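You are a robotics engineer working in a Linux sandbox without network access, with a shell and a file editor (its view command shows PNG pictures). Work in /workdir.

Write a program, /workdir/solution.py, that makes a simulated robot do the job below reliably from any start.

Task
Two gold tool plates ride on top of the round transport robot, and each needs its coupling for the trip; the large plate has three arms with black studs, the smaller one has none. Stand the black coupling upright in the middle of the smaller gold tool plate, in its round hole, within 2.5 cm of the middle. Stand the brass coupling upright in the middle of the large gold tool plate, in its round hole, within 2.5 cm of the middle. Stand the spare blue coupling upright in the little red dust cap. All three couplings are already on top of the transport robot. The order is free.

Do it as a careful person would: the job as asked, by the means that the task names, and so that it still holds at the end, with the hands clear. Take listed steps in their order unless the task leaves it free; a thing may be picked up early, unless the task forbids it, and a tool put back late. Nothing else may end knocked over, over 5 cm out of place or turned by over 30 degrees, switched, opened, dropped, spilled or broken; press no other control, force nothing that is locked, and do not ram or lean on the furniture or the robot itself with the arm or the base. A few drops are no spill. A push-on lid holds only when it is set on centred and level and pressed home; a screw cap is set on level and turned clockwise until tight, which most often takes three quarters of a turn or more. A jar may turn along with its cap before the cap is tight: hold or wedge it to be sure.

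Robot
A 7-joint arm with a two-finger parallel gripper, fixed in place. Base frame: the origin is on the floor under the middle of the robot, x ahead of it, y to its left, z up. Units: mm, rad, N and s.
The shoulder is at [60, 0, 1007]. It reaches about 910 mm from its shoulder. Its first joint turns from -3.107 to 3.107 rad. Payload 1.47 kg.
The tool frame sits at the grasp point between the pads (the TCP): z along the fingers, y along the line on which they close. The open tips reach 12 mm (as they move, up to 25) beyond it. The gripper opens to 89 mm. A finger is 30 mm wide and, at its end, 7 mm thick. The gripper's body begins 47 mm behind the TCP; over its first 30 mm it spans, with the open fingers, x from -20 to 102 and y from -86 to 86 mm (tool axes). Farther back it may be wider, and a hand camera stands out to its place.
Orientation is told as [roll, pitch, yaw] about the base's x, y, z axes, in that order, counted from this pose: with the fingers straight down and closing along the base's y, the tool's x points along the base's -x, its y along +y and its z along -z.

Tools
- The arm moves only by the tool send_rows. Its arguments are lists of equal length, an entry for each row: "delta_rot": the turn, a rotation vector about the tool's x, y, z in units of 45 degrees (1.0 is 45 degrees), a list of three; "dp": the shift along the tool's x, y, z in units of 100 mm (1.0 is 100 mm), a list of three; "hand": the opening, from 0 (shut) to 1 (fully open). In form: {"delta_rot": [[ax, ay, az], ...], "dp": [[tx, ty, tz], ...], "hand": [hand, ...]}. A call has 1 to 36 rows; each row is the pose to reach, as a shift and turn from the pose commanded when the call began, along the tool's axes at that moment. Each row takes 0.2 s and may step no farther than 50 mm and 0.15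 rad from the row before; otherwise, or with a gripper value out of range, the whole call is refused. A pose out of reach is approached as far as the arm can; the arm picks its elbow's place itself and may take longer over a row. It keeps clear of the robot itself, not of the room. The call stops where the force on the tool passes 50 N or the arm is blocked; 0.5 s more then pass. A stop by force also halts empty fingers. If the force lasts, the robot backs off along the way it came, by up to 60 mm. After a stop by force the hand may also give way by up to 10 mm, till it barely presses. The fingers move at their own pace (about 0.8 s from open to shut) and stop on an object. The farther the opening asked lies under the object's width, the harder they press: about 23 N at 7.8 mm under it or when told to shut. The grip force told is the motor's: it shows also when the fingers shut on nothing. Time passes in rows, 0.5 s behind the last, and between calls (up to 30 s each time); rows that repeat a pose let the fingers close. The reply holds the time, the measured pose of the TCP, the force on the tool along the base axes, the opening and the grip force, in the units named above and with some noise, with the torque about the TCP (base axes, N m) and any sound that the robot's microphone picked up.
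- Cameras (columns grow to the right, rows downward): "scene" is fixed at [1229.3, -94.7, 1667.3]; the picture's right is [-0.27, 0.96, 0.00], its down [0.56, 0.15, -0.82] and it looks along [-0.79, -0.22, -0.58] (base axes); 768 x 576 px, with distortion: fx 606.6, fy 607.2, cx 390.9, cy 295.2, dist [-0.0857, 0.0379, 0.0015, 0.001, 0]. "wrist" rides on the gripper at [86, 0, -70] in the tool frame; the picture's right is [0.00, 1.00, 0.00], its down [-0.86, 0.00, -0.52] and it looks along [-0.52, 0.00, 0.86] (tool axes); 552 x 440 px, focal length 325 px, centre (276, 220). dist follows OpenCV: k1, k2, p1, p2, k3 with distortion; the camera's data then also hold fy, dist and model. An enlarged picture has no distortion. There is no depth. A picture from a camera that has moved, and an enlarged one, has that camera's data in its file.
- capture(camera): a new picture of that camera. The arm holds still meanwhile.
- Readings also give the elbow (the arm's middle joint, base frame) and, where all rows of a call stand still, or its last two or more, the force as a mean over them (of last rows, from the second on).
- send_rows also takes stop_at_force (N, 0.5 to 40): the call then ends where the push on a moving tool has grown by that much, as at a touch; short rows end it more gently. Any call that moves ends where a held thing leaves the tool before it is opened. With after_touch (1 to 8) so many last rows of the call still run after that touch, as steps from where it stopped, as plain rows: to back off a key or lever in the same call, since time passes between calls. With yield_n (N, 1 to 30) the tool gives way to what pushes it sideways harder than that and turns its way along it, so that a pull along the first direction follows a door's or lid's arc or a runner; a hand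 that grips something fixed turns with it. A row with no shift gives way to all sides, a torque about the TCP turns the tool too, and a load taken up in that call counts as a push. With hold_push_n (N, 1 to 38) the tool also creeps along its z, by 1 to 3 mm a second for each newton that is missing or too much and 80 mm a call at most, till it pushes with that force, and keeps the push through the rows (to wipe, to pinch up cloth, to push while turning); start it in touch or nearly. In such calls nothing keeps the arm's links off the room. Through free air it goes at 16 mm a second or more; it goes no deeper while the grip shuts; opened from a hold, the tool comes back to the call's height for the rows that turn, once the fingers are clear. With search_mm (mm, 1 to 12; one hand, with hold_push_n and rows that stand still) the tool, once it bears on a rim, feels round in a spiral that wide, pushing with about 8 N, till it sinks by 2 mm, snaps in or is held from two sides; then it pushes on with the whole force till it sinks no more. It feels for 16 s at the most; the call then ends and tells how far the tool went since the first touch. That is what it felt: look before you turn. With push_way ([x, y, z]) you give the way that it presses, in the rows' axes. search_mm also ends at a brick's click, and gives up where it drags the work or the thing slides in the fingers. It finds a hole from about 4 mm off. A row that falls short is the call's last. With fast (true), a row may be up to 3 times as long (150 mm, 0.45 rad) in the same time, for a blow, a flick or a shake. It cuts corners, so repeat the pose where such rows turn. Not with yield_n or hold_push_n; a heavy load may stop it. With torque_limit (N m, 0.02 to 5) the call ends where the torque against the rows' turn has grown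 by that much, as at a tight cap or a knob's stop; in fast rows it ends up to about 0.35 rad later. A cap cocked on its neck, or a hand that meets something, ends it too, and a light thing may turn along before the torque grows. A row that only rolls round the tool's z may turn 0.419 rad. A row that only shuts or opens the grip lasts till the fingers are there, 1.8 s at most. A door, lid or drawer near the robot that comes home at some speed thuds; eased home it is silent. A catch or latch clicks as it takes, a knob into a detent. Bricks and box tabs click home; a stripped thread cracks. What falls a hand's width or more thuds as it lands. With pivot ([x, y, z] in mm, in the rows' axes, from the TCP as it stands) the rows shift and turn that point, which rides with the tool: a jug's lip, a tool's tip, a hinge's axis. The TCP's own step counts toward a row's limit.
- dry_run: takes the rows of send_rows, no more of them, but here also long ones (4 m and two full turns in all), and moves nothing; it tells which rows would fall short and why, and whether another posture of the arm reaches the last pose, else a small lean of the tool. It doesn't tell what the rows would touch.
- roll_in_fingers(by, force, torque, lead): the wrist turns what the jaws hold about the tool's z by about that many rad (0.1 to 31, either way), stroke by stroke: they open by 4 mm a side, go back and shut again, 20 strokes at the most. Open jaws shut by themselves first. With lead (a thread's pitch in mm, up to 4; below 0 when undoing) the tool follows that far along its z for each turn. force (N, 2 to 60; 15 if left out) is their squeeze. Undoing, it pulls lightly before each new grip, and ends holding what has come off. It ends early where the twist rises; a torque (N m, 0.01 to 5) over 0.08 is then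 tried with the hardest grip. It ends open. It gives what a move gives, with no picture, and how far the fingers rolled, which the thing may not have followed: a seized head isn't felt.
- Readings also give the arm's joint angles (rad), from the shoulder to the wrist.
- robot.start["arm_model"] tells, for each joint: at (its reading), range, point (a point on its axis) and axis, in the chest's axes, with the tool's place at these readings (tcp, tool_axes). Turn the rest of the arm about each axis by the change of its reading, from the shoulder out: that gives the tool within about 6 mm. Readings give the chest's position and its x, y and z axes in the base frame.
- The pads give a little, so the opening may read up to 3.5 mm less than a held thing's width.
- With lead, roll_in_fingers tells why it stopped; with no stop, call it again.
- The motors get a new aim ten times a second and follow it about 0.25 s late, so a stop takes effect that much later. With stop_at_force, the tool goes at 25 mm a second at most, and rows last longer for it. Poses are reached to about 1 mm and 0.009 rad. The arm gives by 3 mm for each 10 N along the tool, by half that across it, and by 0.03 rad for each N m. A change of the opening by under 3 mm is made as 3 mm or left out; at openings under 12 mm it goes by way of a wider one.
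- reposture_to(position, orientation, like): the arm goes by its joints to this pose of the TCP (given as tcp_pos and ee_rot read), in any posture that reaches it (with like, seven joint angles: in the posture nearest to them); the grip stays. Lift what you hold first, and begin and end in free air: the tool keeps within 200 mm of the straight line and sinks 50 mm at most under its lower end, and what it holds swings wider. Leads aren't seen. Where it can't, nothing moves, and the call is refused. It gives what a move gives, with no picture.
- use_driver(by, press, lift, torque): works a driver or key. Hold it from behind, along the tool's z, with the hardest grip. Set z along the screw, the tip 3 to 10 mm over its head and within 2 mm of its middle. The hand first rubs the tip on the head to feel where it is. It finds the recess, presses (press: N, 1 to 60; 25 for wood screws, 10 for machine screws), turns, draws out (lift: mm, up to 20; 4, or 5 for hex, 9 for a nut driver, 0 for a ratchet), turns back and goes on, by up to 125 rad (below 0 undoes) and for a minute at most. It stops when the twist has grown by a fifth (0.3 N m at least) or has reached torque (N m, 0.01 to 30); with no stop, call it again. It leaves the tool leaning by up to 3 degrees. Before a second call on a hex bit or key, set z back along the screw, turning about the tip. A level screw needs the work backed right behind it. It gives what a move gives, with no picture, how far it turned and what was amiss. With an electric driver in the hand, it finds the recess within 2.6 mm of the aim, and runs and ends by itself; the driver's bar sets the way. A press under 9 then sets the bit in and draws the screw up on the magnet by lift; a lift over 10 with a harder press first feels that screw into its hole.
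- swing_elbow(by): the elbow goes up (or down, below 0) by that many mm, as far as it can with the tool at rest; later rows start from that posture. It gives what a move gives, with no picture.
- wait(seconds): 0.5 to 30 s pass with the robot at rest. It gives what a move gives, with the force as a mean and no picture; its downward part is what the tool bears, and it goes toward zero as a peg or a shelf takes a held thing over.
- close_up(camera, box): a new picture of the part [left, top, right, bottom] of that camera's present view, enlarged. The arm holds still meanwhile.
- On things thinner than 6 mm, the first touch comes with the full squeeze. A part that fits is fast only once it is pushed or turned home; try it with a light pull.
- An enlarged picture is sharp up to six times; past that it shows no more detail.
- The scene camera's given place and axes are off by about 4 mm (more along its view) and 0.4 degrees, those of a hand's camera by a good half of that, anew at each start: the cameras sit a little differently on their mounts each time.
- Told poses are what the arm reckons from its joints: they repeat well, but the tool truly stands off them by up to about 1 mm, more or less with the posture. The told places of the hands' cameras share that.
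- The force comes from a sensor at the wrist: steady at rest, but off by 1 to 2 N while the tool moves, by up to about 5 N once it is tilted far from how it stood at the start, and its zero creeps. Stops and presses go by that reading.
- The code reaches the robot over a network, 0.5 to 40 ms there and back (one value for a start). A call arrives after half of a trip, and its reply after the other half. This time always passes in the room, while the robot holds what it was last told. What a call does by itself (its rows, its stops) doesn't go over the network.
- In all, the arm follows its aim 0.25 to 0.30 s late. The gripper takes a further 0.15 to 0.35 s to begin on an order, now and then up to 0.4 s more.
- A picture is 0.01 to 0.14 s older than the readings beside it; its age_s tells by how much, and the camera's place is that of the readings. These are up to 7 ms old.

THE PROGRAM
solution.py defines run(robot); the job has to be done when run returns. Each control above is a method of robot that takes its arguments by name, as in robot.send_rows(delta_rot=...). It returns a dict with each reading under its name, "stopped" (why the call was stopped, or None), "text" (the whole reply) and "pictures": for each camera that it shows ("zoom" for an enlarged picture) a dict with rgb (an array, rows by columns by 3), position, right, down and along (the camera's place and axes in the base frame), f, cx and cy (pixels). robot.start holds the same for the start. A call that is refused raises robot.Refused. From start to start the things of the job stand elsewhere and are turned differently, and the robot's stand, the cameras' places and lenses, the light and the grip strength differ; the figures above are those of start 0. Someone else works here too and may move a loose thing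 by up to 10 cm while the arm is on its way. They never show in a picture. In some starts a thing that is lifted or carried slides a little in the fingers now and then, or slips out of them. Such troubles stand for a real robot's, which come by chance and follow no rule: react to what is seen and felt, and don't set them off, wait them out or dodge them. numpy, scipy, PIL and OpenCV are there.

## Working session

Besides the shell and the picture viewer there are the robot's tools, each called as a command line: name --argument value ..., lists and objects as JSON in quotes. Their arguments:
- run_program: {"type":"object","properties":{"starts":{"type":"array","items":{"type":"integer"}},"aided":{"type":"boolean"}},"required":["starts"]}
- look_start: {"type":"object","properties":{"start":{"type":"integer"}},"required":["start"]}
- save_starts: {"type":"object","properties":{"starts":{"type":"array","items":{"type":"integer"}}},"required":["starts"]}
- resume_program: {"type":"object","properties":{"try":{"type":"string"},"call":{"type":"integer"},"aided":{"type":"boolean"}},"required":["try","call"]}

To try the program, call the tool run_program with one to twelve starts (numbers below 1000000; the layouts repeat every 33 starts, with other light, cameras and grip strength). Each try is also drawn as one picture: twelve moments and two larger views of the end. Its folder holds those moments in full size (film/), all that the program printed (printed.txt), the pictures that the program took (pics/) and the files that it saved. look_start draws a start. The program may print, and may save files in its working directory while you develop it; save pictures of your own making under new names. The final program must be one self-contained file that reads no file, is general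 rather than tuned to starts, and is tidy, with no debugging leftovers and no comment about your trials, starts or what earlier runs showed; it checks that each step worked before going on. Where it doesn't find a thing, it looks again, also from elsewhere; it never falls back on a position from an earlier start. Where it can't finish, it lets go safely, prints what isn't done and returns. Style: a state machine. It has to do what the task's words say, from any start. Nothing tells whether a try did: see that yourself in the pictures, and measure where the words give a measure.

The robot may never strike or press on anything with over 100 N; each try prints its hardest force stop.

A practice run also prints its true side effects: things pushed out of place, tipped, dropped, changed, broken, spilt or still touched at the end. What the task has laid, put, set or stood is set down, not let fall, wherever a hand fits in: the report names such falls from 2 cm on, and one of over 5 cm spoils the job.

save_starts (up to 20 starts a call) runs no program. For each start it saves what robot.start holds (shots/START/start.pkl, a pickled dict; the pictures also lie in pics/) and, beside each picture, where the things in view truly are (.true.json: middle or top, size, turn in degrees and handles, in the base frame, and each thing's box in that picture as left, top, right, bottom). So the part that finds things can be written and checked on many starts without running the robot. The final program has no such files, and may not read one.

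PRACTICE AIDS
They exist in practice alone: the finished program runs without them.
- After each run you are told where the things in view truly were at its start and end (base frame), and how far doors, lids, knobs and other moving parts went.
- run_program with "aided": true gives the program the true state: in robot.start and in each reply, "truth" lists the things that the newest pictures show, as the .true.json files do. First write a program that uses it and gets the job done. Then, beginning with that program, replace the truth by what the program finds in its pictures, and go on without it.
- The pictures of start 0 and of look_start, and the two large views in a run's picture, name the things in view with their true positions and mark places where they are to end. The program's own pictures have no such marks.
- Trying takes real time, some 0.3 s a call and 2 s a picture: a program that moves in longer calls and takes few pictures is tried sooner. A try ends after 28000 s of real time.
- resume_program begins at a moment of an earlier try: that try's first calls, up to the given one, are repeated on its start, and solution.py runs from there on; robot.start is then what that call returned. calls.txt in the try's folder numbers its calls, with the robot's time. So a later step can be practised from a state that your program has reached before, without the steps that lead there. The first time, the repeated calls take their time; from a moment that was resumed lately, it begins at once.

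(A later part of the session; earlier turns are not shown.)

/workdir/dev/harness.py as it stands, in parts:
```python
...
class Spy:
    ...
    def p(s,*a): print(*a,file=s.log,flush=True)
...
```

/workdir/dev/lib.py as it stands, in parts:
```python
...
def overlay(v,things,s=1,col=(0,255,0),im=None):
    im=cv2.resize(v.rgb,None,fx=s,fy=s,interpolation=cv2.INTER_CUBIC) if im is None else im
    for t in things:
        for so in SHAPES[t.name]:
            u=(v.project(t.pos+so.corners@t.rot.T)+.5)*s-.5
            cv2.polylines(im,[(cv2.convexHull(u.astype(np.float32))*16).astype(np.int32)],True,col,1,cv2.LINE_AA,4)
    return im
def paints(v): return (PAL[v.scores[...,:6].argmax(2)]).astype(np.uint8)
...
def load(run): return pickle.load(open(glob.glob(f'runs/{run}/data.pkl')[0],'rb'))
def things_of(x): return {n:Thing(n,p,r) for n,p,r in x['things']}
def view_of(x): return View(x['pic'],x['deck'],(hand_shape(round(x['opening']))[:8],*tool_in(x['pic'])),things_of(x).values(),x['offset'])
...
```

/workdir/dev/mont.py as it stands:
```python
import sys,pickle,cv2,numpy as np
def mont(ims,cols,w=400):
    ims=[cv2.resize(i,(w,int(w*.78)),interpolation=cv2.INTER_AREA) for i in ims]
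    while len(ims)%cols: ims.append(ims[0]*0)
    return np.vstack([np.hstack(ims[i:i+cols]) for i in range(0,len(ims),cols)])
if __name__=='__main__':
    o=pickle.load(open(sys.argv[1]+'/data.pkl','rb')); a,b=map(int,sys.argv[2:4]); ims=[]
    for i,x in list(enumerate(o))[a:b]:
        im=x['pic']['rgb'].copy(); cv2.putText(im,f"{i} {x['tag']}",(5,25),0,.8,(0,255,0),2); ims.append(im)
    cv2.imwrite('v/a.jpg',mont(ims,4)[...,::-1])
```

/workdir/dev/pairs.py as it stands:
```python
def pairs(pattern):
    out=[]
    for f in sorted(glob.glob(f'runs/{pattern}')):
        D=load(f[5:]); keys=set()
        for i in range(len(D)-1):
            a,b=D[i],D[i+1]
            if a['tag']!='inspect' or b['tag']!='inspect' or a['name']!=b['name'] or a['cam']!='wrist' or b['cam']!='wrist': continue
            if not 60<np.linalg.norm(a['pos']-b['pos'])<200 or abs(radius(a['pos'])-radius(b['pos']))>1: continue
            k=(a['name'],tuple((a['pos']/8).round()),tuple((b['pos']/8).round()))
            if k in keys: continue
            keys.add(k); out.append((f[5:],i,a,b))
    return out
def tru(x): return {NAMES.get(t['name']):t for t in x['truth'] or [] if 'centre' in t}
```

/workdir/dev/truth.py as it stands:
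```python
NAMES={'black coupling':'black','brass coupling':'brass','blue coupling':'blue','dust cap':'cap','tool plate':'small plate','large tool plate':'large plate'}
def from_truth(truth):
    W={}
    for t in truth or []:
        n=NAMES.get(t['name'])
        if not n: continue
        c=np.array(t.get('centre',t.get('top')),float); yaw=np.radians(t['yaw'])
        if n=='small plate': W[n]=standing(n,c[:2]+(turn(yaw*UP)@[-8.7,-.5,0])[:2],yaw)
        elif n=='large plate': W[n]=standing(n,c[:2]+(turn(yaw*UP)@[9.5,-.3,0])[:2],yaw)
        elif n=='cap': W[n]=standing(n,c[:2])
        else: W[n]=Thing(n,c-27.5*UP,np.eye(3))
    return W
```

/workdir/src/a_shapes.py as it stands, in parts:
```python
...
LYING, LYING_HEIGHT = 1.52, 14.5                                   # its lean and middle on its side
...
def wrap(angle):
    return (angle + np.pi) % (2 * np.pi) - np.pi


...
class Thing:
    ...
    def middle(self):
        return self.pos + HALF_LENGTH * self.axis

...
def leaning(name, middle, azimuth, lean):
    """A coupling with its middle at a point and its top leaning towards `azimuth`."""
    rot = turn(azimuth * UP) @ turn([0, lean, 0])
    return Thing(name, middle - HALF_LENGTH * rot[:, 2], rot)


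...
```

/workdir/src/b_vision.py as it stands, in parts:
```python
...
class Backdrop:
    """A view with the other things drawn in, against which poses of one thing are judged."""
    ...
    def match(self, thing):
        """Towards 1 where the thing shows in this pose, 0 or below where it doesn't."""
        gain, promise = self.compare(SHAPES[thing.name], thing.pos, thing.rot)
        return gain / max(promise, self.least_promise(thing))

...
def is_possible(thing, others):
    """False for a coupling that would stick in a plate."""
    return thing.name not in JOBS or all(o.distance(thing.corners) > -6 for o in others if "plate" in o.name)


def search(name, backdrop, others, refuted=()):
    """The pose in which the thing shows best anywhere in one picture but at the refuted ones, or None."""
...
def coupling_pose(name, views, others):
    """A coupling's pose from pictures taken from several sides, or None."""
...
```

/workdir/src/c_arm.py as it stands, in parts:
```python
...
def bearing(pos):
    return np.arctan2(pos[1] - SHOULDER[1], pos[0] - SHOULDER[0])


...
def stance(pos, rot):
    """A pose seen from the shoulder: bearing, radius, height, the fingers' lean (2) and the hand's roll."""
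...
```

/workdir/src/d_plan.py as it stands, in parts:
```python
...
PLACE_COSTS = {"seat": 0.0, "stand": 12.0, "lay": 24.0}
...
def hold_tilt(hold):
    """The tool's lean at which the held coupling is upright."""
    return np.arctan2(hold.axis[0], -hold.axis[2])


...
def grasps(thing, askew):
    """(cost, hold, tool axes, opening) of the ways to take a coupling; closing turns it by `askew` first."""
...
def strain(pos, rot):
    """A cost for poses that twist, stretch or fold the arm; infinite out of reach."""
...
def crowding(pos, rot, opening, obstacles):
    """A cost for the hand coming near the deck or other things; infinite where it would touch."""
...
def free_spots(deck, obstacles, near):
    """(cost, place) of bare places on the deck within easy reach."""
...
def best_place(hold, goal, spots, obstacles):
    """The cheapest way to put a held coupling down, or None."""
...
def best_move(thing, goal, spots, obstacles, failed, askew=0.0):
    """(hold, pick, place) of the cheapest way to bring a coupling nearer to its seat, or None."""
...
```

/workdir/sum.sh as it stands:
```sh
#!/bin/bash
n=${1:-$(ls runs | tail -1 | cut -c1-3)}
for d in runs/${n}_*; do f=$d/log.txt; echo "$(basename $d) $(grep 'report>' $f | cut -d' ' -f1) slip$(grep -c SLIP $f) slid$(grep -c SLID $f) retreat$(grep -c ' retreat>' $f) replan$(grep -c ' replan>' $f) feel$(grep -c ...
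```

run_program --starts '[19,21,22,23,24,25,26,27,28,29,30,31]' --aided true

```text
start 19: the program ran to its end; ended at 264 s after 162 calls; force stops 0; side effects: none; picture: runs/019_start19/film.png
truly, at the start (base frame, mm): black coupling middle [271.0, -368.0, 1067.0], turned -114.0 degrees; tool plate middle [360.0, -616.0, 1070.0], turned 156.0 degrees; brass coupling middle [220.0, -439.0, 1067.0], turned -120.0 degrees; large tool plate middle [189.0, -819.0, 1070.0], turned 110.0 degrees; blue coupling middle [441.0, -501.0, 1067.0], turned 174.0 degrees; dust cap top [243.0, -314.0, 1044.0], turned 125.0 degrees; dust cap middle [243.0, -314.0, 1049.0], turned 125.0 degrees
truly, at the end (base frame, mm): black coupling middle [367.0, -620.0, 1075.0], turned -127.0 degrees; tool plate middle [360.0, -616.0, 1070.0], turned 156.0 degrees; brass coupling middle [186.0, -810.0, 1075.0], turned 161.0 degrees; large tool plate middle [189.0, -819.0, 1070.0], turned 110.0 degrees; blue coupling middle [243.0, -313.0, 1073.0], turned -6.0 degrees; dust cap top [243.0, -313.0, 1044.0], turned 125.0 degrees; dust cap middle [243.0, -313.0, 1049.0], turned 125.0 degrees
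truly, parts that move: transport robot stop button slides from 0 (shut) to 8 (open) mm: 0 at the start, 0 to 0 on the way, 0 at the end
All three couplings stand in their places.

start 21: the program ran to its end; ended at 160 s after 111 calls; force stops 0; side effects: none; picture: runs/019_start21/film.png
truly, at the start (base frame, mm): black coupling middle [705.0, -212.0, 1067.0], turned -9.0 degrees; tool plate middle [859.0, -255.0, 1070.0], turned -99.0 degrees; brass coupling middle [540.0, -207.0, 1067.0], turned 157.0 degrees; large tool plate middle [558.0, -508.0, 1070.0], turned 144.0 degrees; blue coupling middle [448.0, -169.0, 1067.0], turned -44.0 degrees; dust cap top [458.0, -113.0, 1044.0], turned 97.0 degrees; dust cap middle [458.0, -113.0, 1049.0], turned 97.0 degrees
truly, at the end (base frame, mm): black coupling middle [861.0, -246.0, 1075.0], turned -23.0 degrees; tool plate middle [859.0, -255.0, 1070.0], turned -99.0 degrees; brass coupling middle [552.0, -503.0, 1075.0], turned 156.0 degrees; large tool plate middle [558.0, -508.0, 1070.0], turned 144.0 degrees; blue coupling middle [458.0, -112.0, 1073.0], turned -36.0 degrees; dust cap top [458.0, -112.0, 1044.0], turned 97.0 degrees; dust cap middle [458.0, -112.0, 1049.0], turned 97.0 degrees
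truly, parts that move: transport robot stop button slides from 0 (shut) to 8 (open) mm: 0 at the start, 0 to 0 on the way, 0 at the end
All three couplings stand in their places.

start 22: the program ran to its end; ended at 230 s after 155 calls; force stops 0; side effects: none; picture: runs/019_start22/film.png
truly, at the start (base frame, mm): black coupling middle [570.0, -177.0, 1067.0], turned 1.0 degrees; tool plate middle [837.0, -172.0, 1070.0], turned 99.0 degrees; brass coupling middle [637.0, -283.0, 1067.0], turned -48.0 degrees; large tool plate middle [732.0, -445.0, 1070.0], turned 174.0 degrees; blue coupling middle [525.0, -123.0, 1067.0], turned 49.0 degrees; dust cap top [444.0, -265.0, 1044.0], turned -80.0 degrees; dust cap middle [444.0, -265.0, 1049.0], turned -80.0 degrees
truly, at the end (base frame, mm): black coupling middle [839.0, -180.0, 1075.0], turned 10.0 degrees; tool plate middle [837.0, -172.0, 1070.0], turned 99.0 degrees; brass coupling middle [722.0, -444.0, 1075.0], turned -51.0 degrees; large tool plate middle [732.0, -445.0, 1070.0], turned 174.0 degrees; blue coupling middle [445.0, -265.0, 1073.0], turned 12.0 degrees; dust cap top [445.0, -265.0, 1044.0], turned -80.0 degrees; dust cap middle [445.0, -265.0, 1049.0], turned -80.0 degrees
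truly, parts that move: transport robot stop button slides from 0 (shut) to 8 (open) mm: 0 at the start, 0 to 0 on the way, 0 at the end
All three couplings stand in their places.

start 23: the program ran to its end; ended at 151 s after 104 calls; force stops 0; side effects: none; picture: runs/019_start23/film.png
truly, at the start (base frame, mm): black coupling middle [475.0, 106.0, 1067.0], turned 68.0 degrees; tool plate middle [675.0, 353.0, 1070.0], turned 46.0 degrees; brass coupling middle [392.0, 185.0, 1067.0], turned -136.0 degrees; large tool plate middle [811.0, 58.0, 1070.0], turned 42.0 degrees; blue coupling middle [521.0, 213.0, 1067.0], turned 128.0 degrees; dust cap top [472.0, 392.0, 1044.0], turned -133.0 degrees; dust cap middle [472.0, 392.0, 1049.0], turned -133.0 degrees
truly, at the end (base frame, mm): black coupling middle [670.0, 347.0, 1075.0], turned 57.0 degrees; tool plate middle [675.0, 353.0, 1070.0], turned 46.0 degrees; brass coupling middle [818.0, 63.0, 1075.0], turned 180.0 degrees; large tool plate middle [811.0, 58.0, 1070.0], turned 42.0 degrees; blue coupling middle [472.0, 391.0, 1073.0], turned 147.0 degrees; dust cap top [473.0, 391.0, 1044.0], turned -133.0 degrees; dust cap middle [473.0, 391.0, 1049.0], turned -133.0 degrees
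truly, parts that move: transport robot stop button slides from 0 (shut) to 8 (open) mm: 0 at the start, 0 to 0 on the way, 0 at the end
All three couplings stand in their places.

start 24: the program ran to its end; ended at 1350 s after 850 calls; force stops 0; side effects: coupling tipped; picture: runs/019_start24/film.png
truly, at the start (base frame, mm): black coupling middle [331.0, 341.0, 1067.0], turned -59.0 degrees; tool plate middle [411.0, 620.0, 1070.0], turned -178.0 degrees; brass coupling middle [420.0, 198.0, 1067.0], turned -101.0 degrees; large tool plate middle [596.0, 246.0, 1070.0], turned -24.0 degrees; blue coupling middle [413.0, 353.0, 1067.0], turned -95.0 degrees; dust cap top [371.0, 256.0, 1044.0], turned 5.0 degrees; dust cap middle [371.0, 256.0, 1049.0], turned 5.0 degrees
truly, at the end (base frame, mm): black coupling middle [369.0, 453.0, 1055.0], turned -124.0 degrees; tool plate middle [411.0, 620.0, 1070.0], turned -178.0 degrees; brass coupling middle [605.0, 242.0, 1075.0], turned -87.0 degrees; large tool plate middle [596.0, 246.0, 1070.0], turned -24.0 degrees; blue coupling middle [372.0, 256.0, 1073.0], turned 67.0 degrees; dust cap top [371.0, 256.0, 1044.0], turned 5.0 degrees; dust cap middle [371.0, 256.0, 1049.0], turned 5.0 degrees; transport robot stop button middle [196.0, 501.0, 975.0], slid to 0.0 (shut 0.0, open 8.0)
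truly, parts that move: transport robot stop button slides from 0 (shut) to 8 (open) mm: 0 at the start, 0 to 0 on the way, 0 at the end
Not done: the black coupling does not stand in the small plate.

start 25: the program ran to its end; ended at 158 s after 110 calls; force stops 0; side effects: none; picture: runs/019_start25/film.png
truly, at the start (base frame, mm): black coupling middle [533.0, -51.0, 1067.0], turned -111.0 degrees; tool plate middle [746.0, -308.0, 1070.0], turned 31.0 degrees; brass coupling middle [381.0, -153.0, 1067.0], turned 162.0 degrees; large tool plate middle [414.0, -335.0, 1070.0], turned 92.0 degrees; blue coupling middle [554.0, -324.0, 1067.0], turned 46.0 degrees; dust cap top [575.0, -132.0, 1044.0], turned 91.0 degrees; dust cap middle [575.0, -132.0, 1049.0], turned 91.0 degrees
truly, at the end (base frame, mm): black coupling middle [739.0, -312.0, 1075.0], turned -124.0 degrees; tool plate middle [746.0, -308.0, 1070.0], turned 31.0 degrees; brass coupling middle [416.0, -327.0, 1075.0], turned 155.0 degrees; large tool plate middle [414.0, -335.0, 1070.0], turned 92.0 degrees; blue coupling middle [575.0, -133.0, 1073.0], turned 65.0 degrees; dust cap top [575.0, -133.0, 1044.0], turned 91.0 degrees; dust cap middle [575.0, -133.0, 1049.0], turned 91.0 degrees
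truly, parts that move: transport robot stop button slides from 0 (shut) to 8 (open) mm: 0 at the start, 0 to 0 on the way, 0 at the end; transport robot power switch turns from 0 (shut) to 90 (open) degrees: 90 at the start, 90 to 90 on the way, 90 at the end
All three couplings stand in their places.

start 26: the program ran to its end; ended at 147 s after 103 calls; force stops 0; side effects: none; picture: runs/019_start26/film.png
truly, at the start (base frame, mm): black coupling middle [410.0, -238.0, 1067.0], turned -37.0 degrees; tool plate middle [724.0, -296.0, 1070.0], turned -66.0 degrees; brass coupling middle [335.0, -277.0, 1067.0], turned -45.0 degrees; large tool plate middle [493.0, -458.0, 1070.0], turned 77.0 degrees; blue coupling middle [538.0, -140.0, 1067.0], turned -128.0 degrees; dust cap top [358.0, -163.0, 1044.0], turned -34.0 degrees; dust cap middle [358.0, -163.0, 1049.0], turned -34.0 degrees
truly, at the end (base frame, mm): black coupling middle [722.0, -289.0, 1075.0], turned 4.0 degrees; tool plate middle [724.0, -296.0, 1070.0], turned -66.0 degrees; brass coupling middle [496.0, -449.0, 1075.0], turned -45.0 degrees; large tool plate middle [493.0, -458.0, 1070.0], turned 77.0 degrees; blue coupling middle [359.0, -162.0, 1073.0], turned -140.0 degrees; dust cap top [358.0, -161.0, 1044.0], turned -34.0 degrees; dust cap middle [358.0, -161.0, 1049.0], turned -34.0 degrees
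truly, parts that move: transport robot stop button slides from 0 (shut) to 8 (open) mm: 0 at the start, 0 to 0 on the way, 0 at the end; transport robot power switch turns from 0 (shut) to 90 (open) degrees: 90 at the start, 90 to 90 on the way, 90 at the end; load booking button slides from 0 (shut) to 4 (open) mm: -0 at the start, -0 to -0 on the way, -0 at the end
All three couplings stand in their places.

start 27: the program ran to its end; ended at 213 s after 134 calls; force stops 0; side effects: none; picture: runs/019_start27/film.png
truly, at the start (base frame, mm): black coupling middle [485.0, -113.0, 1067.0], turned 135.0 degrees; tool plate middle [790.0, -204.0, 1070.0], turned -138.0 degrees; brass coupling middle [391.0, -190.0, 1067.0], turned 86.0 degrees; large tool plate middle [656.0, -542.0, 1070.0], turned 123.0 degrees; blue coupling middle [504.0, -344.0, 1067.0], turned 54.0 degrees; dust cap top [570.0, -224.0, 1044.0], turned -77.0 degrees; dust cap middle [570.0, -224.0, 1049.0], turned -77.0 degrees
truly, at the end (base frame, mm): black coupling middle [796.0, -199.0, 1075.0], turned 139.0 degrees; tool plate middle [790.0, -204.0, 1070.0], turned -138.0 degrees; brass coupling middle [652.0, -534.0, 1075.0], turned 111.0 degrees; large tool plate middle [656.0, -542.0, 1070.0], turned 123.0 degrees; blue coupling middle [571.0, -224.0, 1073.0], turned -13.0 degrees; dust cap top [571.0, -224.0, 1044.0], turned -77.0 degrees; dust cap middle [571.0, -224.0, 1049.0], turned -77.0 degrees
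truly, parts that move: transport robot stop button slides from 0 (shut) to 8 (open) mm: 0 at the start, 0 to 0 on the way, 0 at the end; transport robot power switch turns from 0 (shut) to 90 (open) degrees: 90 at the start, 90 to 90 on the way, 90 at the end; load booking button slides from 0 (shut) to 4 (open) mm: -0 at the start, -0 to -0 on the way, -0 at the end
All three couplings stand in their places.

start 28: the program ran to its end; ended at 148 s after 101 calls; force stops 0; side effects: none; picture: runs/019_start28/film.png
truly, at the start (base frame, mm): black coupling middle [549.0, 414.0, 1067.0], turned -108.0 degrees; tool plate middle [578.0, 621.0, 1070.0], turned 16.0 degrees; brass coupling middle [526.0, 147.0, 1067.0], turned -19.0 degrees; large tool plate middle [700.0, 237.0, 1070.0], turned -101.0 degrees; blue coupling middle [463.0, 396.0, 1067.0], turned 76.0 degrees; dust cap top [390.0, 339.0, 1044.0], turned -12.0 degrees; dust cap middle [390.0, 339.0, 1049.0], turned -12.0 degrees; transport robot stop button middle [246.0, 451.0, 975.0], slid to 0.0 (shut 0.0, open 8.0)
truly, at the end (base frame, mm): black coupling middle [570.0, 618.0, 1075.0], turned -73.0 degrees; tool plate middle [578.0, 621.0, 1070.0], turned 16.0 degrees; brass coupling middle [699.0, 227.0, 1075.0], turned -17.0 degrees; large tool plate middle [700.0, 237.0, 1070.0], turned -101.0 degrees; blue coupling middle [390.0, 339.0, 1073.0], turned 77.0 degrees; dust cap top [390.0, 339.0, 1044.0], turned -12.0 degrees; dust cap middle [390.0, 339.0, 1049.0], turned -12.0 degrees; transport robot stop button middle [246.0, 451.0, 975.0], slid to 0.0 (shut 0.0, open 8.0)
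truly, parts that move: transport robot stop button slides from 0 (shut) to 8 (open) mm: 0 at the start, 0 to 0 on the way, 0 at the end
All three couplings stand in their places.

start 29: the program ran to its end; ended at 164 s after 112 calls; force stops 0; side effects: none; picture: runs/019_start29/film.png
truly, at the start (base frame, mm): black coupling middle [335.0, -118.0, 1067.0], turned -170.0 degrees; tool plate middle [733.0, -296.0, 1070.0], turned -102.0 degrees; brass coupling middle [352.0, -226.0, 1067.0], turned 41.0 degrees; large tool plate middle [446.0, -417.0, 1070.0], turned 107.0 degrees; blue coupling middle [420.0, -157.0, 1067.0], turned 167.0 degrees; dust cap top [604.0, -131.0, 1044.0], turned 60.0 degrees
truly, at the end (base frame, mm): black coupling middle [735.0, -289.0, 1075.0], turned -116.0 degrees; tool plate middle [733.0, -296.0, 1070.0], turned -102.0 degrees; brass coupling middle [443.0, -409.0, 1075.0], turned 87.0 degrees; large tool plate middle [446.0, -417.0, 1070.0], turned 107.0 degrees; blue coupling middle [605.0, -132.0, 1073.0], turned 177.0 degrees; dust cap top [605.0, -132.0, 1044.0], turned 60.0 degrees; dust cap middle [605.0, -132.0, 1049.0], turned 60.0 degrees
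truly, parts that move: transport robot stop button slides from 0 (shut) to 8 (open) mm: 0 at the start, 0 to 0 on the way, 0 at the end; transport robot power switch turns from 0 (shut) to 90 (open) degrees: 90 at the start, 90 to 90 on the way, 90 at the end
All three couplings stand in their places.

start 30: the program ran to its end; ended at 278 s after 183 calls; force stops 0; side effects: none; picture: runs/019_start30/film.png
truly, at the start (base frame, mm): black coupling middle [304.0, -416.0, 1067.0], turned -8.0 degrees; tool plate middle [498.0, -550.0, 1070.0], turned -46.0 degrees; brass coupling middle [233.0, -460.0, 1067.0], turned -6.0 degrees; large tool plate middle [20.0, -578.0, 1070.0], turned -55.0 degrees; blue coupling middle [348.0, -511.0, 1067.0], turned -140.0 degrees; dust cap top [276.0, -525.0, 1044.0], turned -163.0 degrees; dust cap middle [276.0, -525.0, 1049.0], turned -163.0 degrees
truly, at the end (base frame, mm): black coupling middle [493.0, -545.0, 1075.0], turned -46.0 degrees; tool plate middle [498.0, -550.0, 1070.0], turned -46.0 degrees; brass coupling middle [24.0, -585.0, 1075.0], turned 57.0 degrees; large tool plate middle [20.0, -578.0, 1070.0], turned -55.0 degrees; blue coupling middle [276.0, -525.0, 1073.0], turned -147.0 degrees; dust cap top [276.0, -525.0, 1044.0], turned -164.0 degrees; dust cap middle [276.0, -525.0, 1049.0], turned -164.0 degrees
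truly, parts that move: transport robot stop button slides from 0 (shut) to 8 (open) mm: 0 at the start, 0 to 0 on the way, 0 at the end; transport robot power switch turns from 0 (shut) to 90 (open) degrees: 90 at the start, 90 to 90 on the way, 90 at the end
All three couplings stand in their places.

start 31: the program ran to its end; ended at 272 s after 177 calls; force stops 0; side effects: none; picture: runs/019_start31/film.png
truly, at the start (base frame, mm): black coupling middle [488.0, 150.0, 1067.0], turned -140.0 degrees; tool plate middle [571.0, 593.0, 1070.0], turned -135.0 degrees; brass coupling middle [583.0, 187.0, 1067.0], turned -46.0 degrees; large tool plate middle [799.0, 324.0, 1070.0], turned -13.0 degrees; blue coupling middle [530.0, 268.0, 1067.0], turned -154.0 degrees; dust cap top [383.0, 186.0, 1044.0], turned -35.0 degrees; dust cap middle [383.0, 186.0, 1049.0], turned -35.0 degrees
truly, at the end (base frame, mm): black coupling middle [576.0, 598.0, 1075.0], turned -127.0 degrees; tool plate middle [571.0, 593.0, 1070.0], turned -135.0 degrees; brass coupling middle [808.0, 322.0, 1075.0], turned -28.0 degrees; large tool plate middle [799.0, 324.0, 1070.0], turned -13.0 degrees; blue coupling middle [382.0, 187.0, 1073.0], turned -80.0 degrees; dust cap top [383.0, 186.0, 1044.0], turned -35.0 degrees; dust cap middle [383.0, 186.0, 1049.0], turned -35.0 degrees; transport robot stop button middle [246.0, 451.0, 975.0], slid to 0.0 (shut 0.0, open 8.0)
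truly, parts that move: transport robot stop button slides from 0 (shut) to 8 (open) mm: 0 at the start, 0 to 0 on the way, 0 at the end
All three couplings stand in their places.
```

```bash
cd /workdir && ./sum.sh
```

```text
019_start19 264s slip2 slid1 retreat0 replan0 feel0 stir1 search0 stop0 low0 err0 RESULT [(black, 1.5, 1075.0, 0), (brass, 0.0, 1075.0, 0), (blue, 0.0, 1073.0, 0)]
019_start21 160s slip0 slid0 retreat1 replan0 feel0 stir1 search0 stop0 low0 err0 RESULT [(black, 1.2, 1075.0, 0), (brass, 1.7, 1075.0, 0), (blue, 0.0, 1073.0, 0)]
019_start22 230s slip2 slid1 retreat0 replan0 feel0 stir1 search0 stop0 low0 err0 RESULT [(black, 0.5, 1075.0, 0), (brass, 0.7, 1075.0, 0), (blue, 0.0, 1073.0, 0)]
019_start23 151s slip0 slid0 retreat0 replan0 feel0 stir1 search0 stop0 low0 err0 RESULT [(black, 0.9, 1075.0, 0), (brass, 1.2, 1075.0, 0), (blue, 1.0, 1073.0, 0)]
019_start24 1350s slip7 slid1 retreat1 replan0 feel0 stir1 search31 stop0 low0 err0 RESULT [(black, 175.3, 1055.0, 90), (brass, 0.5, 1075.0, 0), (blue, 1.0, 1073.0, 0)]
019_start25 158s slip0 slid0 retreat1 replan0 feel0 stir1 search0 stop0 low0 err0 RESULT [(black, 0.9, 1075.0, 0), (brass, 2.5, 1075.0, 0), (blue, 0.0, 1073.0, 0)]
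019_start26 147s slip0 slid0 retreat0 replan0 feel0 stir1 search0 stop0 low0 err0 RESULT [(black, 2.1, 1075.0, 0), (brass, 0.6, 1075.0, 0), (blue, 1.4, 1073.0, 0)]
019_start27 213s slip2 slid0 retreat0 replan0 feel0 stir1 search0 stop0 low0 err0 RESULT [(black, 1.2, 1075.0, 0), (brass, 0.9, 1075.0, 0), (blue, 0.0, 1073.0, 0)]
019_start28 148s slip0 slid0 retreat0 replan0 feel0 stir1 search0 stop0 low0 err0 RESULT [(black, 0.3, 1075.0, 0), (brass, 1.3, 1075.0, 0), (blue, 0.0, 1073.0, 0)]
019_start29 164s slip0 slid0 retreat1 replan0 feel0 stir1 search0 stop0 low0 err0 RESULT [(black, 1.8, 1075.0, 0), (brass, 1.3, 1075.0, 0), (blue, 0.0, 1073.0, 0)]
019_start30 278s slip3 slid0 retreat0 replan0 feel0 stir1 search0 stop0 low0 err0 RESULT [(black, 1.7, 1075.0, 0), (brass, 1.5, 1075.0, 0), (blue, 0.0, 1073.0, 0)]
019_start31 272s slip3 slid0 retreat0 replan0 feel0 stir1 search0 stop0 low0 err0 RESULT [(black, 1.7, 1075.0, 0), (brass, 0.5, 1075.0, 0), (blue, 1.4, 1073.0, 0)]
```

```bash
cd /workdir && grep -vE 'search>choose|carry>lost|approach>grasp|stir>|release>|plan>choose' runs/019_start24/log.txt | cut -c1-125 | head -64; echo ...;  grep -vE 'search>choose|plan>choose' runs/019_start24/log.txt | tail -n +100| cut -c1-125 | awk 'NR%6==0' | head -20
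```

```text
9s #0 begin>choose cpu3 off [-0.1  1.  -5.1] large plate e[-0.6  1.7] small plate e[-2.9 -1.9] cap e[0.5 0.4]
14s #2 inspect>plan cpu3 black@[ 330  341 1068] e[-1.1 -0.3  0. ] lean 0/0
14s #2 plan>approach cpu1 t35 pick 1 [  0. -35.   0.] seat 2 [  6. -34.  10.]
      stop: SLIP [ 387.  359. 1172.] [0.6, 0.6, 0.1] gap 0.0
27s #5 grasp>carry cpu0 black@[ 330  341 1068] e[-25.6  17.4  12. ] lean 0/89 gap 0.0
29s #6 lost>choose cpu1 black@[ 352  327 1054] e[ 0.4  1.3 -1. ] lean 87/85 az -101
34s #8 inspect>plan cpu3 black@[ 351  327 1054] e[-0.6  0.6 -1. ] lean 87/85 az -100
34s #8 plan>approach cpu7 t65 pick 6 [  12.  -18. -147.] seat 7 [ 38. -53.  36.]
      stop: SLIP [ 371.  313. 1138.] [0.5, 0.2, -0.2] gap 0.0
60s #11 grasp>carry cpu0 black@[ 351  322 1054] e[-8.1 -4.2 -1. ] lean 87/85 az -101 gap 0.0
63s #12 lost>choose cpu1 black@[ 358  324 1054] e[-0.7 -2.1 -1. ] lean 87/85 az -93
73s #14 inspect>plan cpu2 black@[ 358  326 1054] e[-1.  -0.2 -1. ] lean 87/85 az -94
73s #14 plan>approach cpu5 t65 pick 5 [  14.  -17. -139.] seat 7 [ 38. -53.  36.]
95s #17 grasp>carry cpu0 black@[ 358  321 1054] e[-25.1 -20.9 -80. ] lean 87/85 az -93 gap 29.9
      stop: SLIP [ 412.  406. 1168.] [0.1, 0.7, 0.0] gap 0.0
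101s #18 lost>choose cpu1 black@[ 402  516 1054] e[-0.  -1.1 -1. ] lean 87/85 az 166
109s #20 inspect>plan cpu3 black@[ 400  517 1054] e[-2.1 -0.1 -1. ] lean 87/85 az -6
109s #20 plan>approach cpu3 ENDt180 pick 3 [  2. -10.  28.] lay 26 [ 0. -0. -0.]
126s #23 grasp>carry cpu0 black@[ 400  518 1054] e[  0.    2.9 -80. ] lean 87/86 az -10 gap 55.2
128s #24 carry>lower cpu0 black@[ 370  455 1134] e[0.6 1.6 1. ] lean 90/90 az -34 small plate e[-2.6 -0.6]
137s #25 lower>release cpu0 black@[ 370  455 1082] e[ 0.6  1.6 27. ] lean 90/90 az -34 small plate e[-2.6 -0.6] SLID [-0.5 -1
149s #28 inspect>choose cpu7 black:-
160s #31 choose>choose cpu1 black@[ 320  124 1054] e[ -49.4 -328.7   -1. ] lean 87/90 az 34
168s #34 inspect>choose cpu4 black:-
180s #37 choose>choose cpu0 black:-
192s #40 choose>choose cpu1 black@[ 321  128 1054] e[ -48.1 -324.8   -1. ] lean 87/90 az -165
199s #43 inspect>choose cpu4 black:-
210s #46 choose>choose cpu1 black@[ 309  125 1054] e[ -59.9 -328.    -1. ] lean 87/90 az 5
218s #49 inspect>choose cpu4 black:-
231s #52 choose>choose cpu0 black:-
240s #55 choose>choose cpu0 black@[ 314  138 1054] e[ -55.3 -315.1   -1. ] lean 87/90 az 23
248s #58 inspect>choose cpu4 black:-
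262s #61 choose>choose cpu0 black@[ 318  134 1054] e[ -51.4 -319.2   -1. ] lean 87/90 az 35
269s #64 inspect>choose cpu3 black:-
292s #70 inspect>choose cpu6 black:-
303s #73 choose>choose cpu1 black@[ 368  453 1054] e[-0.8  0.1 -1. ] lean 87/90 az -34
311s #76 inspect>choose cpu5 black:-
320s #79 choose>choose cpu1 black@[ 319  127 1054] e[ -50.  -325.7   -1. ] lean 87/90 az 11
327s #82 inspect>choose cpu2 black:-
336s #85 choose>choose cpu1 black:-
345s #88 choose>choose cpu0 black:-
352s #91 choose>choose cpu0 black@[ 324  129 1054] e[ -44.9 -324.2   -1. ] lean 87/90 az 28
360s #94 inspect>choose cpu4 black:-
372s #97 choose>choose cpu0 black:-
381s #100 choose>choose cpu0 black@[ 312  133 1054] e[ -57.  -320.2   -1. ] lean 87/90 az 22
388s #103 inspect>choose cpu3 black:-
401s #106 choose>choose cpu0 black@[ 316  135 1054] e[ -52.9 -318.2   -1. ] lean 87/90 az 34
408s #109 inspect>choose cpu4 black:-
431s #115 inspect>choose cpu5 black:-
442s #118 choose>choose cpu1 black@[ 368  453 1054] e[-0.6  0.1 -1. ] lean 87/90 az -35
450s #121 inspect>choose cpu5 black:-
461s #124 choose>choose cpu1 black@[ 321  130 1054] e[ -48.3 -323.2   -1. ] lean 87/90 az 25
468s #127 inspect>choose cpu2 black:-
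478s #130 choose>choose cpu1 black:-
487s #133 choose>choose cpu0 black:-
494s #136 choose>choose cpu1 black@[ 320  127 1054] e[ -48.5 -326.4   -1. ] lean 87/90 az 24
502s #139 inspect>choose cpu4 black:-
517s #142 choose>choose cpu0 black:-
527s #145 choose>choose cpu1 black@[ 246  259 1054] e[-123.4 -193.9   -1. ] lean 87/90 az 9
535s #148 inspect>choose cpu4 black:-
550s #151 choose>choose cpu0 black@[ 314  137 1054] e[ -54.7 -316.    -1. ] lean 87/90 az 22
557s #154 inspect>choose cpu4 black:-
581s #160 inspect>choose cpu6 black:-
591s #163 choose>choose cpu1 black@[ 368  453 1054] e[-0.8  0.3 -1. ] lean 87/90 az -35
...
727s #200 carry>lower cpu0 blue@[ 430  352 1134] e[-0.5  1.5 -1. ] lean 87/85 az 44 cap e[ 0.7 -0.2]
760s #206 grasp>carry cpu0 blue@[ 430  351 1054] e[  0.8   0.4 -75. ] lean 87/72 az 44 gap 29.9
780s #212 approach>grasp cpu1 blue@[ 479  371 1054] e[ 0.   1.1 -1. ] lean 87/85 az 40
803s #216 plan>approach cpu2 t90 pick 0 [ 0. -3.  0.] lay 25 [-0. -3.  0.]
839s #223 inspect>plan cpu3 blue@[ 430  352 1054] e[ 0.1  0.8 -1. ] lean 87/85 az 44
867s #228 release>choose cpu0 blue@[ 429  352 1055] e[-0.7  0.5 -0.1] lean 87/85 az 44
898s #235 lower>release cpu0 blue@[ 430  352 1082] e[-0.5  0.5 27. ] lean 87/85 az 44 cap e[0.1 1.1] touch -0.5
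924s #241 carry>lower cpu0 blue@[ 430  352 1134] e[-0.5  0.5  0. ] lean 87/83 az 44 cap e[0.6 1.1]
957s #247 grasp>carry cpu0 blue@[ 430  353 1054] e[  0.7   1.8 -80. ] lean 87/85 az 44 gap 29.7
989s #254 approach>grasp cpu1 blue@[ 429  352 1054] e[ 0.4  1.7 -1. ] lean 87/85 az 43
1011s #258 plan>approach cpu2 t90 pick 0 [ 0. -3.  1.] lay 25 [-0. -3.  0.]
1045s #265 inspect>plan cpu3 blue@[ 430  352 1054] e[-0.   0.8 -1. ] lean 87/85 az 44
1074s #270 release>choose cpu0 blue@[ 429  352 1054] e[ 0.   0.6 -1.4] lean 87/85 az 43
1104s #277 lower>release cpu0 blue@[ 430  352 1082] e[ 0.5  1.5 27. ] lean 87/85 az 44 cap e[0.4 1.2] touch -0.2
1128s #283 carry>lower cpu0 blue@[ 430  352 1134] e[0.5 0.5 0. ] lean 87/85 az 44 cap e[0.5 1. ]
1163s #289 grasp>carry cpu0 blue@[ 430  352 1054] e[  0.6   0.7 -80. ] lean 87/85 az 44 gap 29.7
1194s #296 approach>grasp cpu1 blue@[ 429  352 1054] e[-0.9  1.2 -1. ] lean 87/85 az 43
1216s #300 plan>approach cpu2 t90 pick 0 [ 0. -3.  1.] lay 25 [-0. -3.  0.]
1250s #307 inspect>plan cpu3 blue@[ 429  352 1054] e[ 0.1  1.1 -1. ] lean 87/85 az 43
1278s #312 release>choose cpu0 blue@[ 428  350 1054] e[-1.  -1.  -1.3] lean 84/85 az 43
```

```bash
cd /workdir && grep -n 'blue' runs/019_start24/log.txt | head -12 | cut -c1-130; grep 'plan>approach' runs/019_start24/log.txt | sed -n 6,14p; cat > dev/t3.py <<'E'
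exec(open('dev/lib.py').read()); exec(open('dev/pairs.py').read())
D=load('019_start24'); ims=[]
for ids in ((26,27,28),(32,33,34)):
    V=[view_of(D[i]) for i in ids]; W=things_of(D[ids[-1]]); others=[w for k,w in W.items() if k!='black']; B=[Backdrop(v,others) for v in V]
    for v,b in zip(V,B):
        s=search('black',b,others); print(s and (s.middle.round(),round(b.match(s),2),is_possible(s,others)),W['black'].middle.round(),round(b.match(W['black']),2))
        ims+=[overlay(v,[s] if s else [],1),paints(v)]
    print(coupling_pose('black',V,others))
cv2.imwrite('v/a.jpg',mont(ims,6,270)[...,::-1])
x=D[222]; W=things_of(x); t=W['blue']; others=[w for k,w in W.items() if k!='blue']; print({k:w.middle.round() for k,w in W.items()},np.degrees(wrap(t.azimuth-bearing(t.middle))))
sp=free_spots(x['deck'],others,t.pos); print([(round(c,1),p.round()) for c,p in sp])
PLACE_COSTS['lay']=200; m=best_move(t,W['cap'],sp,others,[]); print(np.degrees(hold_tilt(m[0])),m[1].cost,m[2].kind,m[2].cost)
E
python dev/t3.py
```

```text
125:688s #190 inspect>plan cpu3 blue@[ 412  353 1068] e[-1.2  0.1  0. ] lean 0/0
127:698s #193 approach>grasp cpu1 blue@[ 412  353 1068] e[-1.1  0.1  0. ] lean 0/0
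128:702s #193 grasp>carry cpu0 blue@[ 412  353 1068] e[ -1.1   0.1 -81. ] lean 0/0 gap 29.7
130:704s #193 carry>lost cpu0 blue@[ 412  353 1068] e[-60.1 -12.9  12. ] lean 0/87 cap e[0.1 0.6]
131:705s #194 lost>choose cpu0 blue@[ 471  365 1054] e[-0.6  1.2 -1. ] lean 87/85 az 36
132:710s #196 inspect>plan cpu3 blue@[ 471  364 1054] e[-0.9  0.4 -1. ] lean 87/85 az 36
134:722s #199 approach>grasp cpu1 blue@[ 472  365 1054] e[-0.  1. -1.] lean 87/85 az 36
135:726s #199 grasp>carry cpu0 blue@[ 472  365 1054] e[  1.   2. -80.] lean 87/85 az 36 gap 29.7
136:727s #200 carry>lower cpu0 blue@[ 430  352 1134] e[-0.5  1.5 -1. ] lean 87/85 az 44 cap e[ 0.7 -0.2]
137:736s #201 lower>release cpu0 blue@[ 430  352 1082] e[-0.5  1.5 27. ] lean 87/85 az 44 cap e[ 0.7 -0.2] touch 0.0
138:739s #201 release>choose cpu0 blue@[ 430  351 1055] e[ 0.   1.1 -1. ] lean 87/85 az 44
139:744s #203 inspect>plan cpu3 blue@[ 430  351 1054] e[-0.3  1.  -1. ] lean 87/85 az 44
636s #177 plan>approach cpu2 t10 pick 1 [ 3. -9. 20.] seat 2 [ 3. -9. 20.]
650s #181 plan>approach cpu2 t35 pick 3 [ 15. -32.  25.] seat 3 [ 15. -32.  25.]
688s #190 plan>approach cpu0 t10 pick 0 [ -0. -10.   0.] seat 0 [ -0. -10.  -0.]
710s #196 plan>approach cpu2 t90 pick 0 [-0. -3. -5.] lay 25 [-0. -3.  0.]
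744s #203 plan>approach cpu2 t90 pick 0 [ 0. -3.  1.] lay 25 [-0. -3.  0.]
769s #209 plan>approach cpu2 t90 pick 0 [-0. -3. -1.] lay 25 [-0. -3.  0.]
803s #216 plan>approach cpu2 t90 pick 0 [ 0. -3.  0.] lay 25 [-0. -3.  0.]
839s #223 plan>approach cpu2 t90 pick 0 [-0. -3. -0.] lay 25 [-0. -3.  0.]
873s #230 plan>approach cpu2 t90 pick 0 [ 0. -3.  0.] lay 25 [-0. -3.  0.]
(array([ 367.,  454., 1054.]), 0.7, True) [ 369.  454. 1058.] 0.46
(array([ 369.,  452., 1054.]), 0.43, True) [ 369.  454. 1058.] 0.22
(array([ 368.,  453., 1054.]), 0.47, True) [ 369.  454. 1058.] 0.28
None
None [ 320.  124. 1054.] -0.61
None [ 320.  124. 1054.] -0.78
(array([ 247.,  254., 1054.]), 0.26, True) [ 320.  124. 1054.] -0.09
None
{'large plate': array([ 604.,  243., 1068.]), 'small plate': array([ 418.,  620., 1068.]), 'cap': array([ 372.,  257., 1068.]), 'black': array([ 369.,  452., 1054.]), 'brass': array([ 604.,  243., 1075.]), 'blue': array([ 430.,  352., 1055.])} 0.014335482937219821
[(np.float64(1.1), array([ 430.,  352., 1040.])), (np.float64(1.4), array([ 369.,  354., 1040.])), (np.float64(2.8), array([ 398.,  326., 1040.])), (np.float64(2.9), array([ 492.,  402., 1040.])), (np.float64(3.0), array([ 461.,  377., 1040.])), (np.float64(3.7), array([ 523.,  427., 1040.])), (np.float64(3.7), array([ 495.,  456., 1040.])), (np.float64(3.9), array([ 425.,  296., 1040.]))]
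90.0 0.10240189289045945 lay 201.2375233781529
```

View /workdir/v/a.jpg

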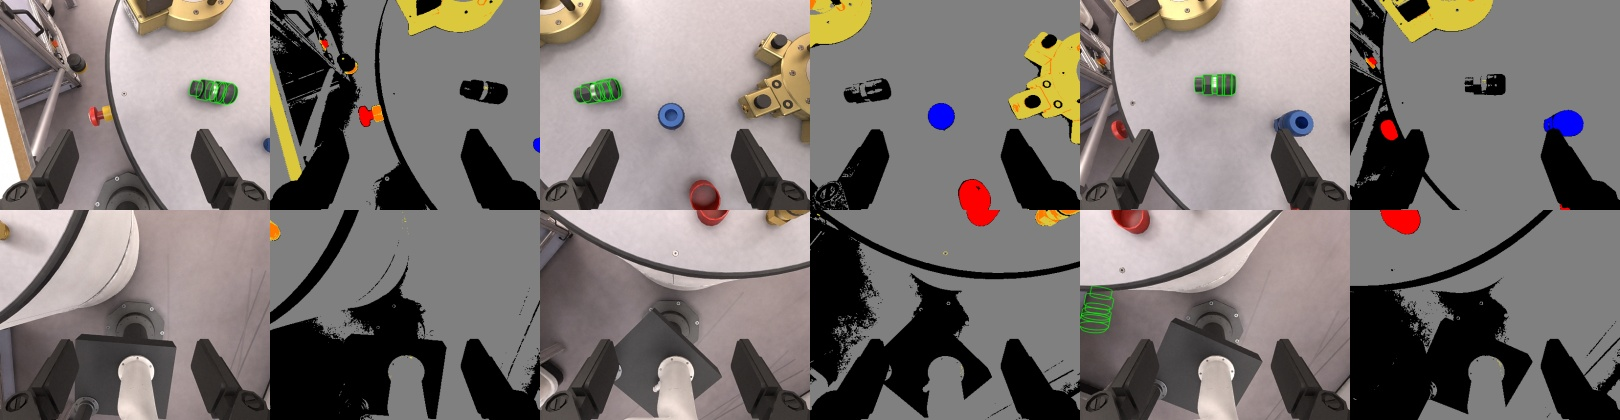

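```bash
cd /workdir && cat > dev/t3.py <<'E'
exec(open('dev/lib.py').read()); exec(open('dev/pairs.py').read())
D=load('019_start24')
x=D[222]; W=things_of(x); t=leaning('blue',np.array([430,352,1054.5]),W['blue'].azimuth,LYING); others=[w for k,w in W.items() if k!='blue']
sp=free_spots(x['deck'],others,t.pos); best={}
for cost,h,rot,op in grasps(t,0):
    pos=t.middle-rot@h.middle; s=strain(pos,rot)
    if s<np.inf:
        k=round(np.degrees(hold_tilt(h))); c=crowding(pos,rot,op,others); c0=crowding(pos,rot,op,[])
        if k not in best or (cost+s+c,c0)<best[k][0]: best[k]=((cost+s+c,c0),h,np.degrees(stance(pos,rot)[3:]).round())
for k,(c,h,st) in sorted(best.items()):
    p=best_place(h,W['cap'],sp,others); print(k,np.round(c,1),st,p and (p.kind,round(p.cost)))
E
python dev/t3.py
```

```text
75 [4.7 0. ] [-0. 12.  0.] ('lay', 26)
80 [0.2 0. ] [-0.  7.  0.] ('lay', 25)
90 [0.1 0. ] [ 0. -3.  0.] ('lay', 25)
100 [0.5 0. ] [  0. -13.   0.] ('lay', 26)
110 [0.8 0. ] [  0. -23.   0.] ('lay', 26)
120 [1.1 0. ] [  0. -33.   0.] ('lay', 26)
130 [1.5 0. ] [  0. -43.   0.] ('lay', 27)
140 [1.8 0. ] [  0. -53.   0.] ('lay', 27)
150 [17.9  0.3] [ -7. -63.   5.] ('lay', 28)
180 [4.8 0. ] [  0.  -3. -90.] ('lay', 25)
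```

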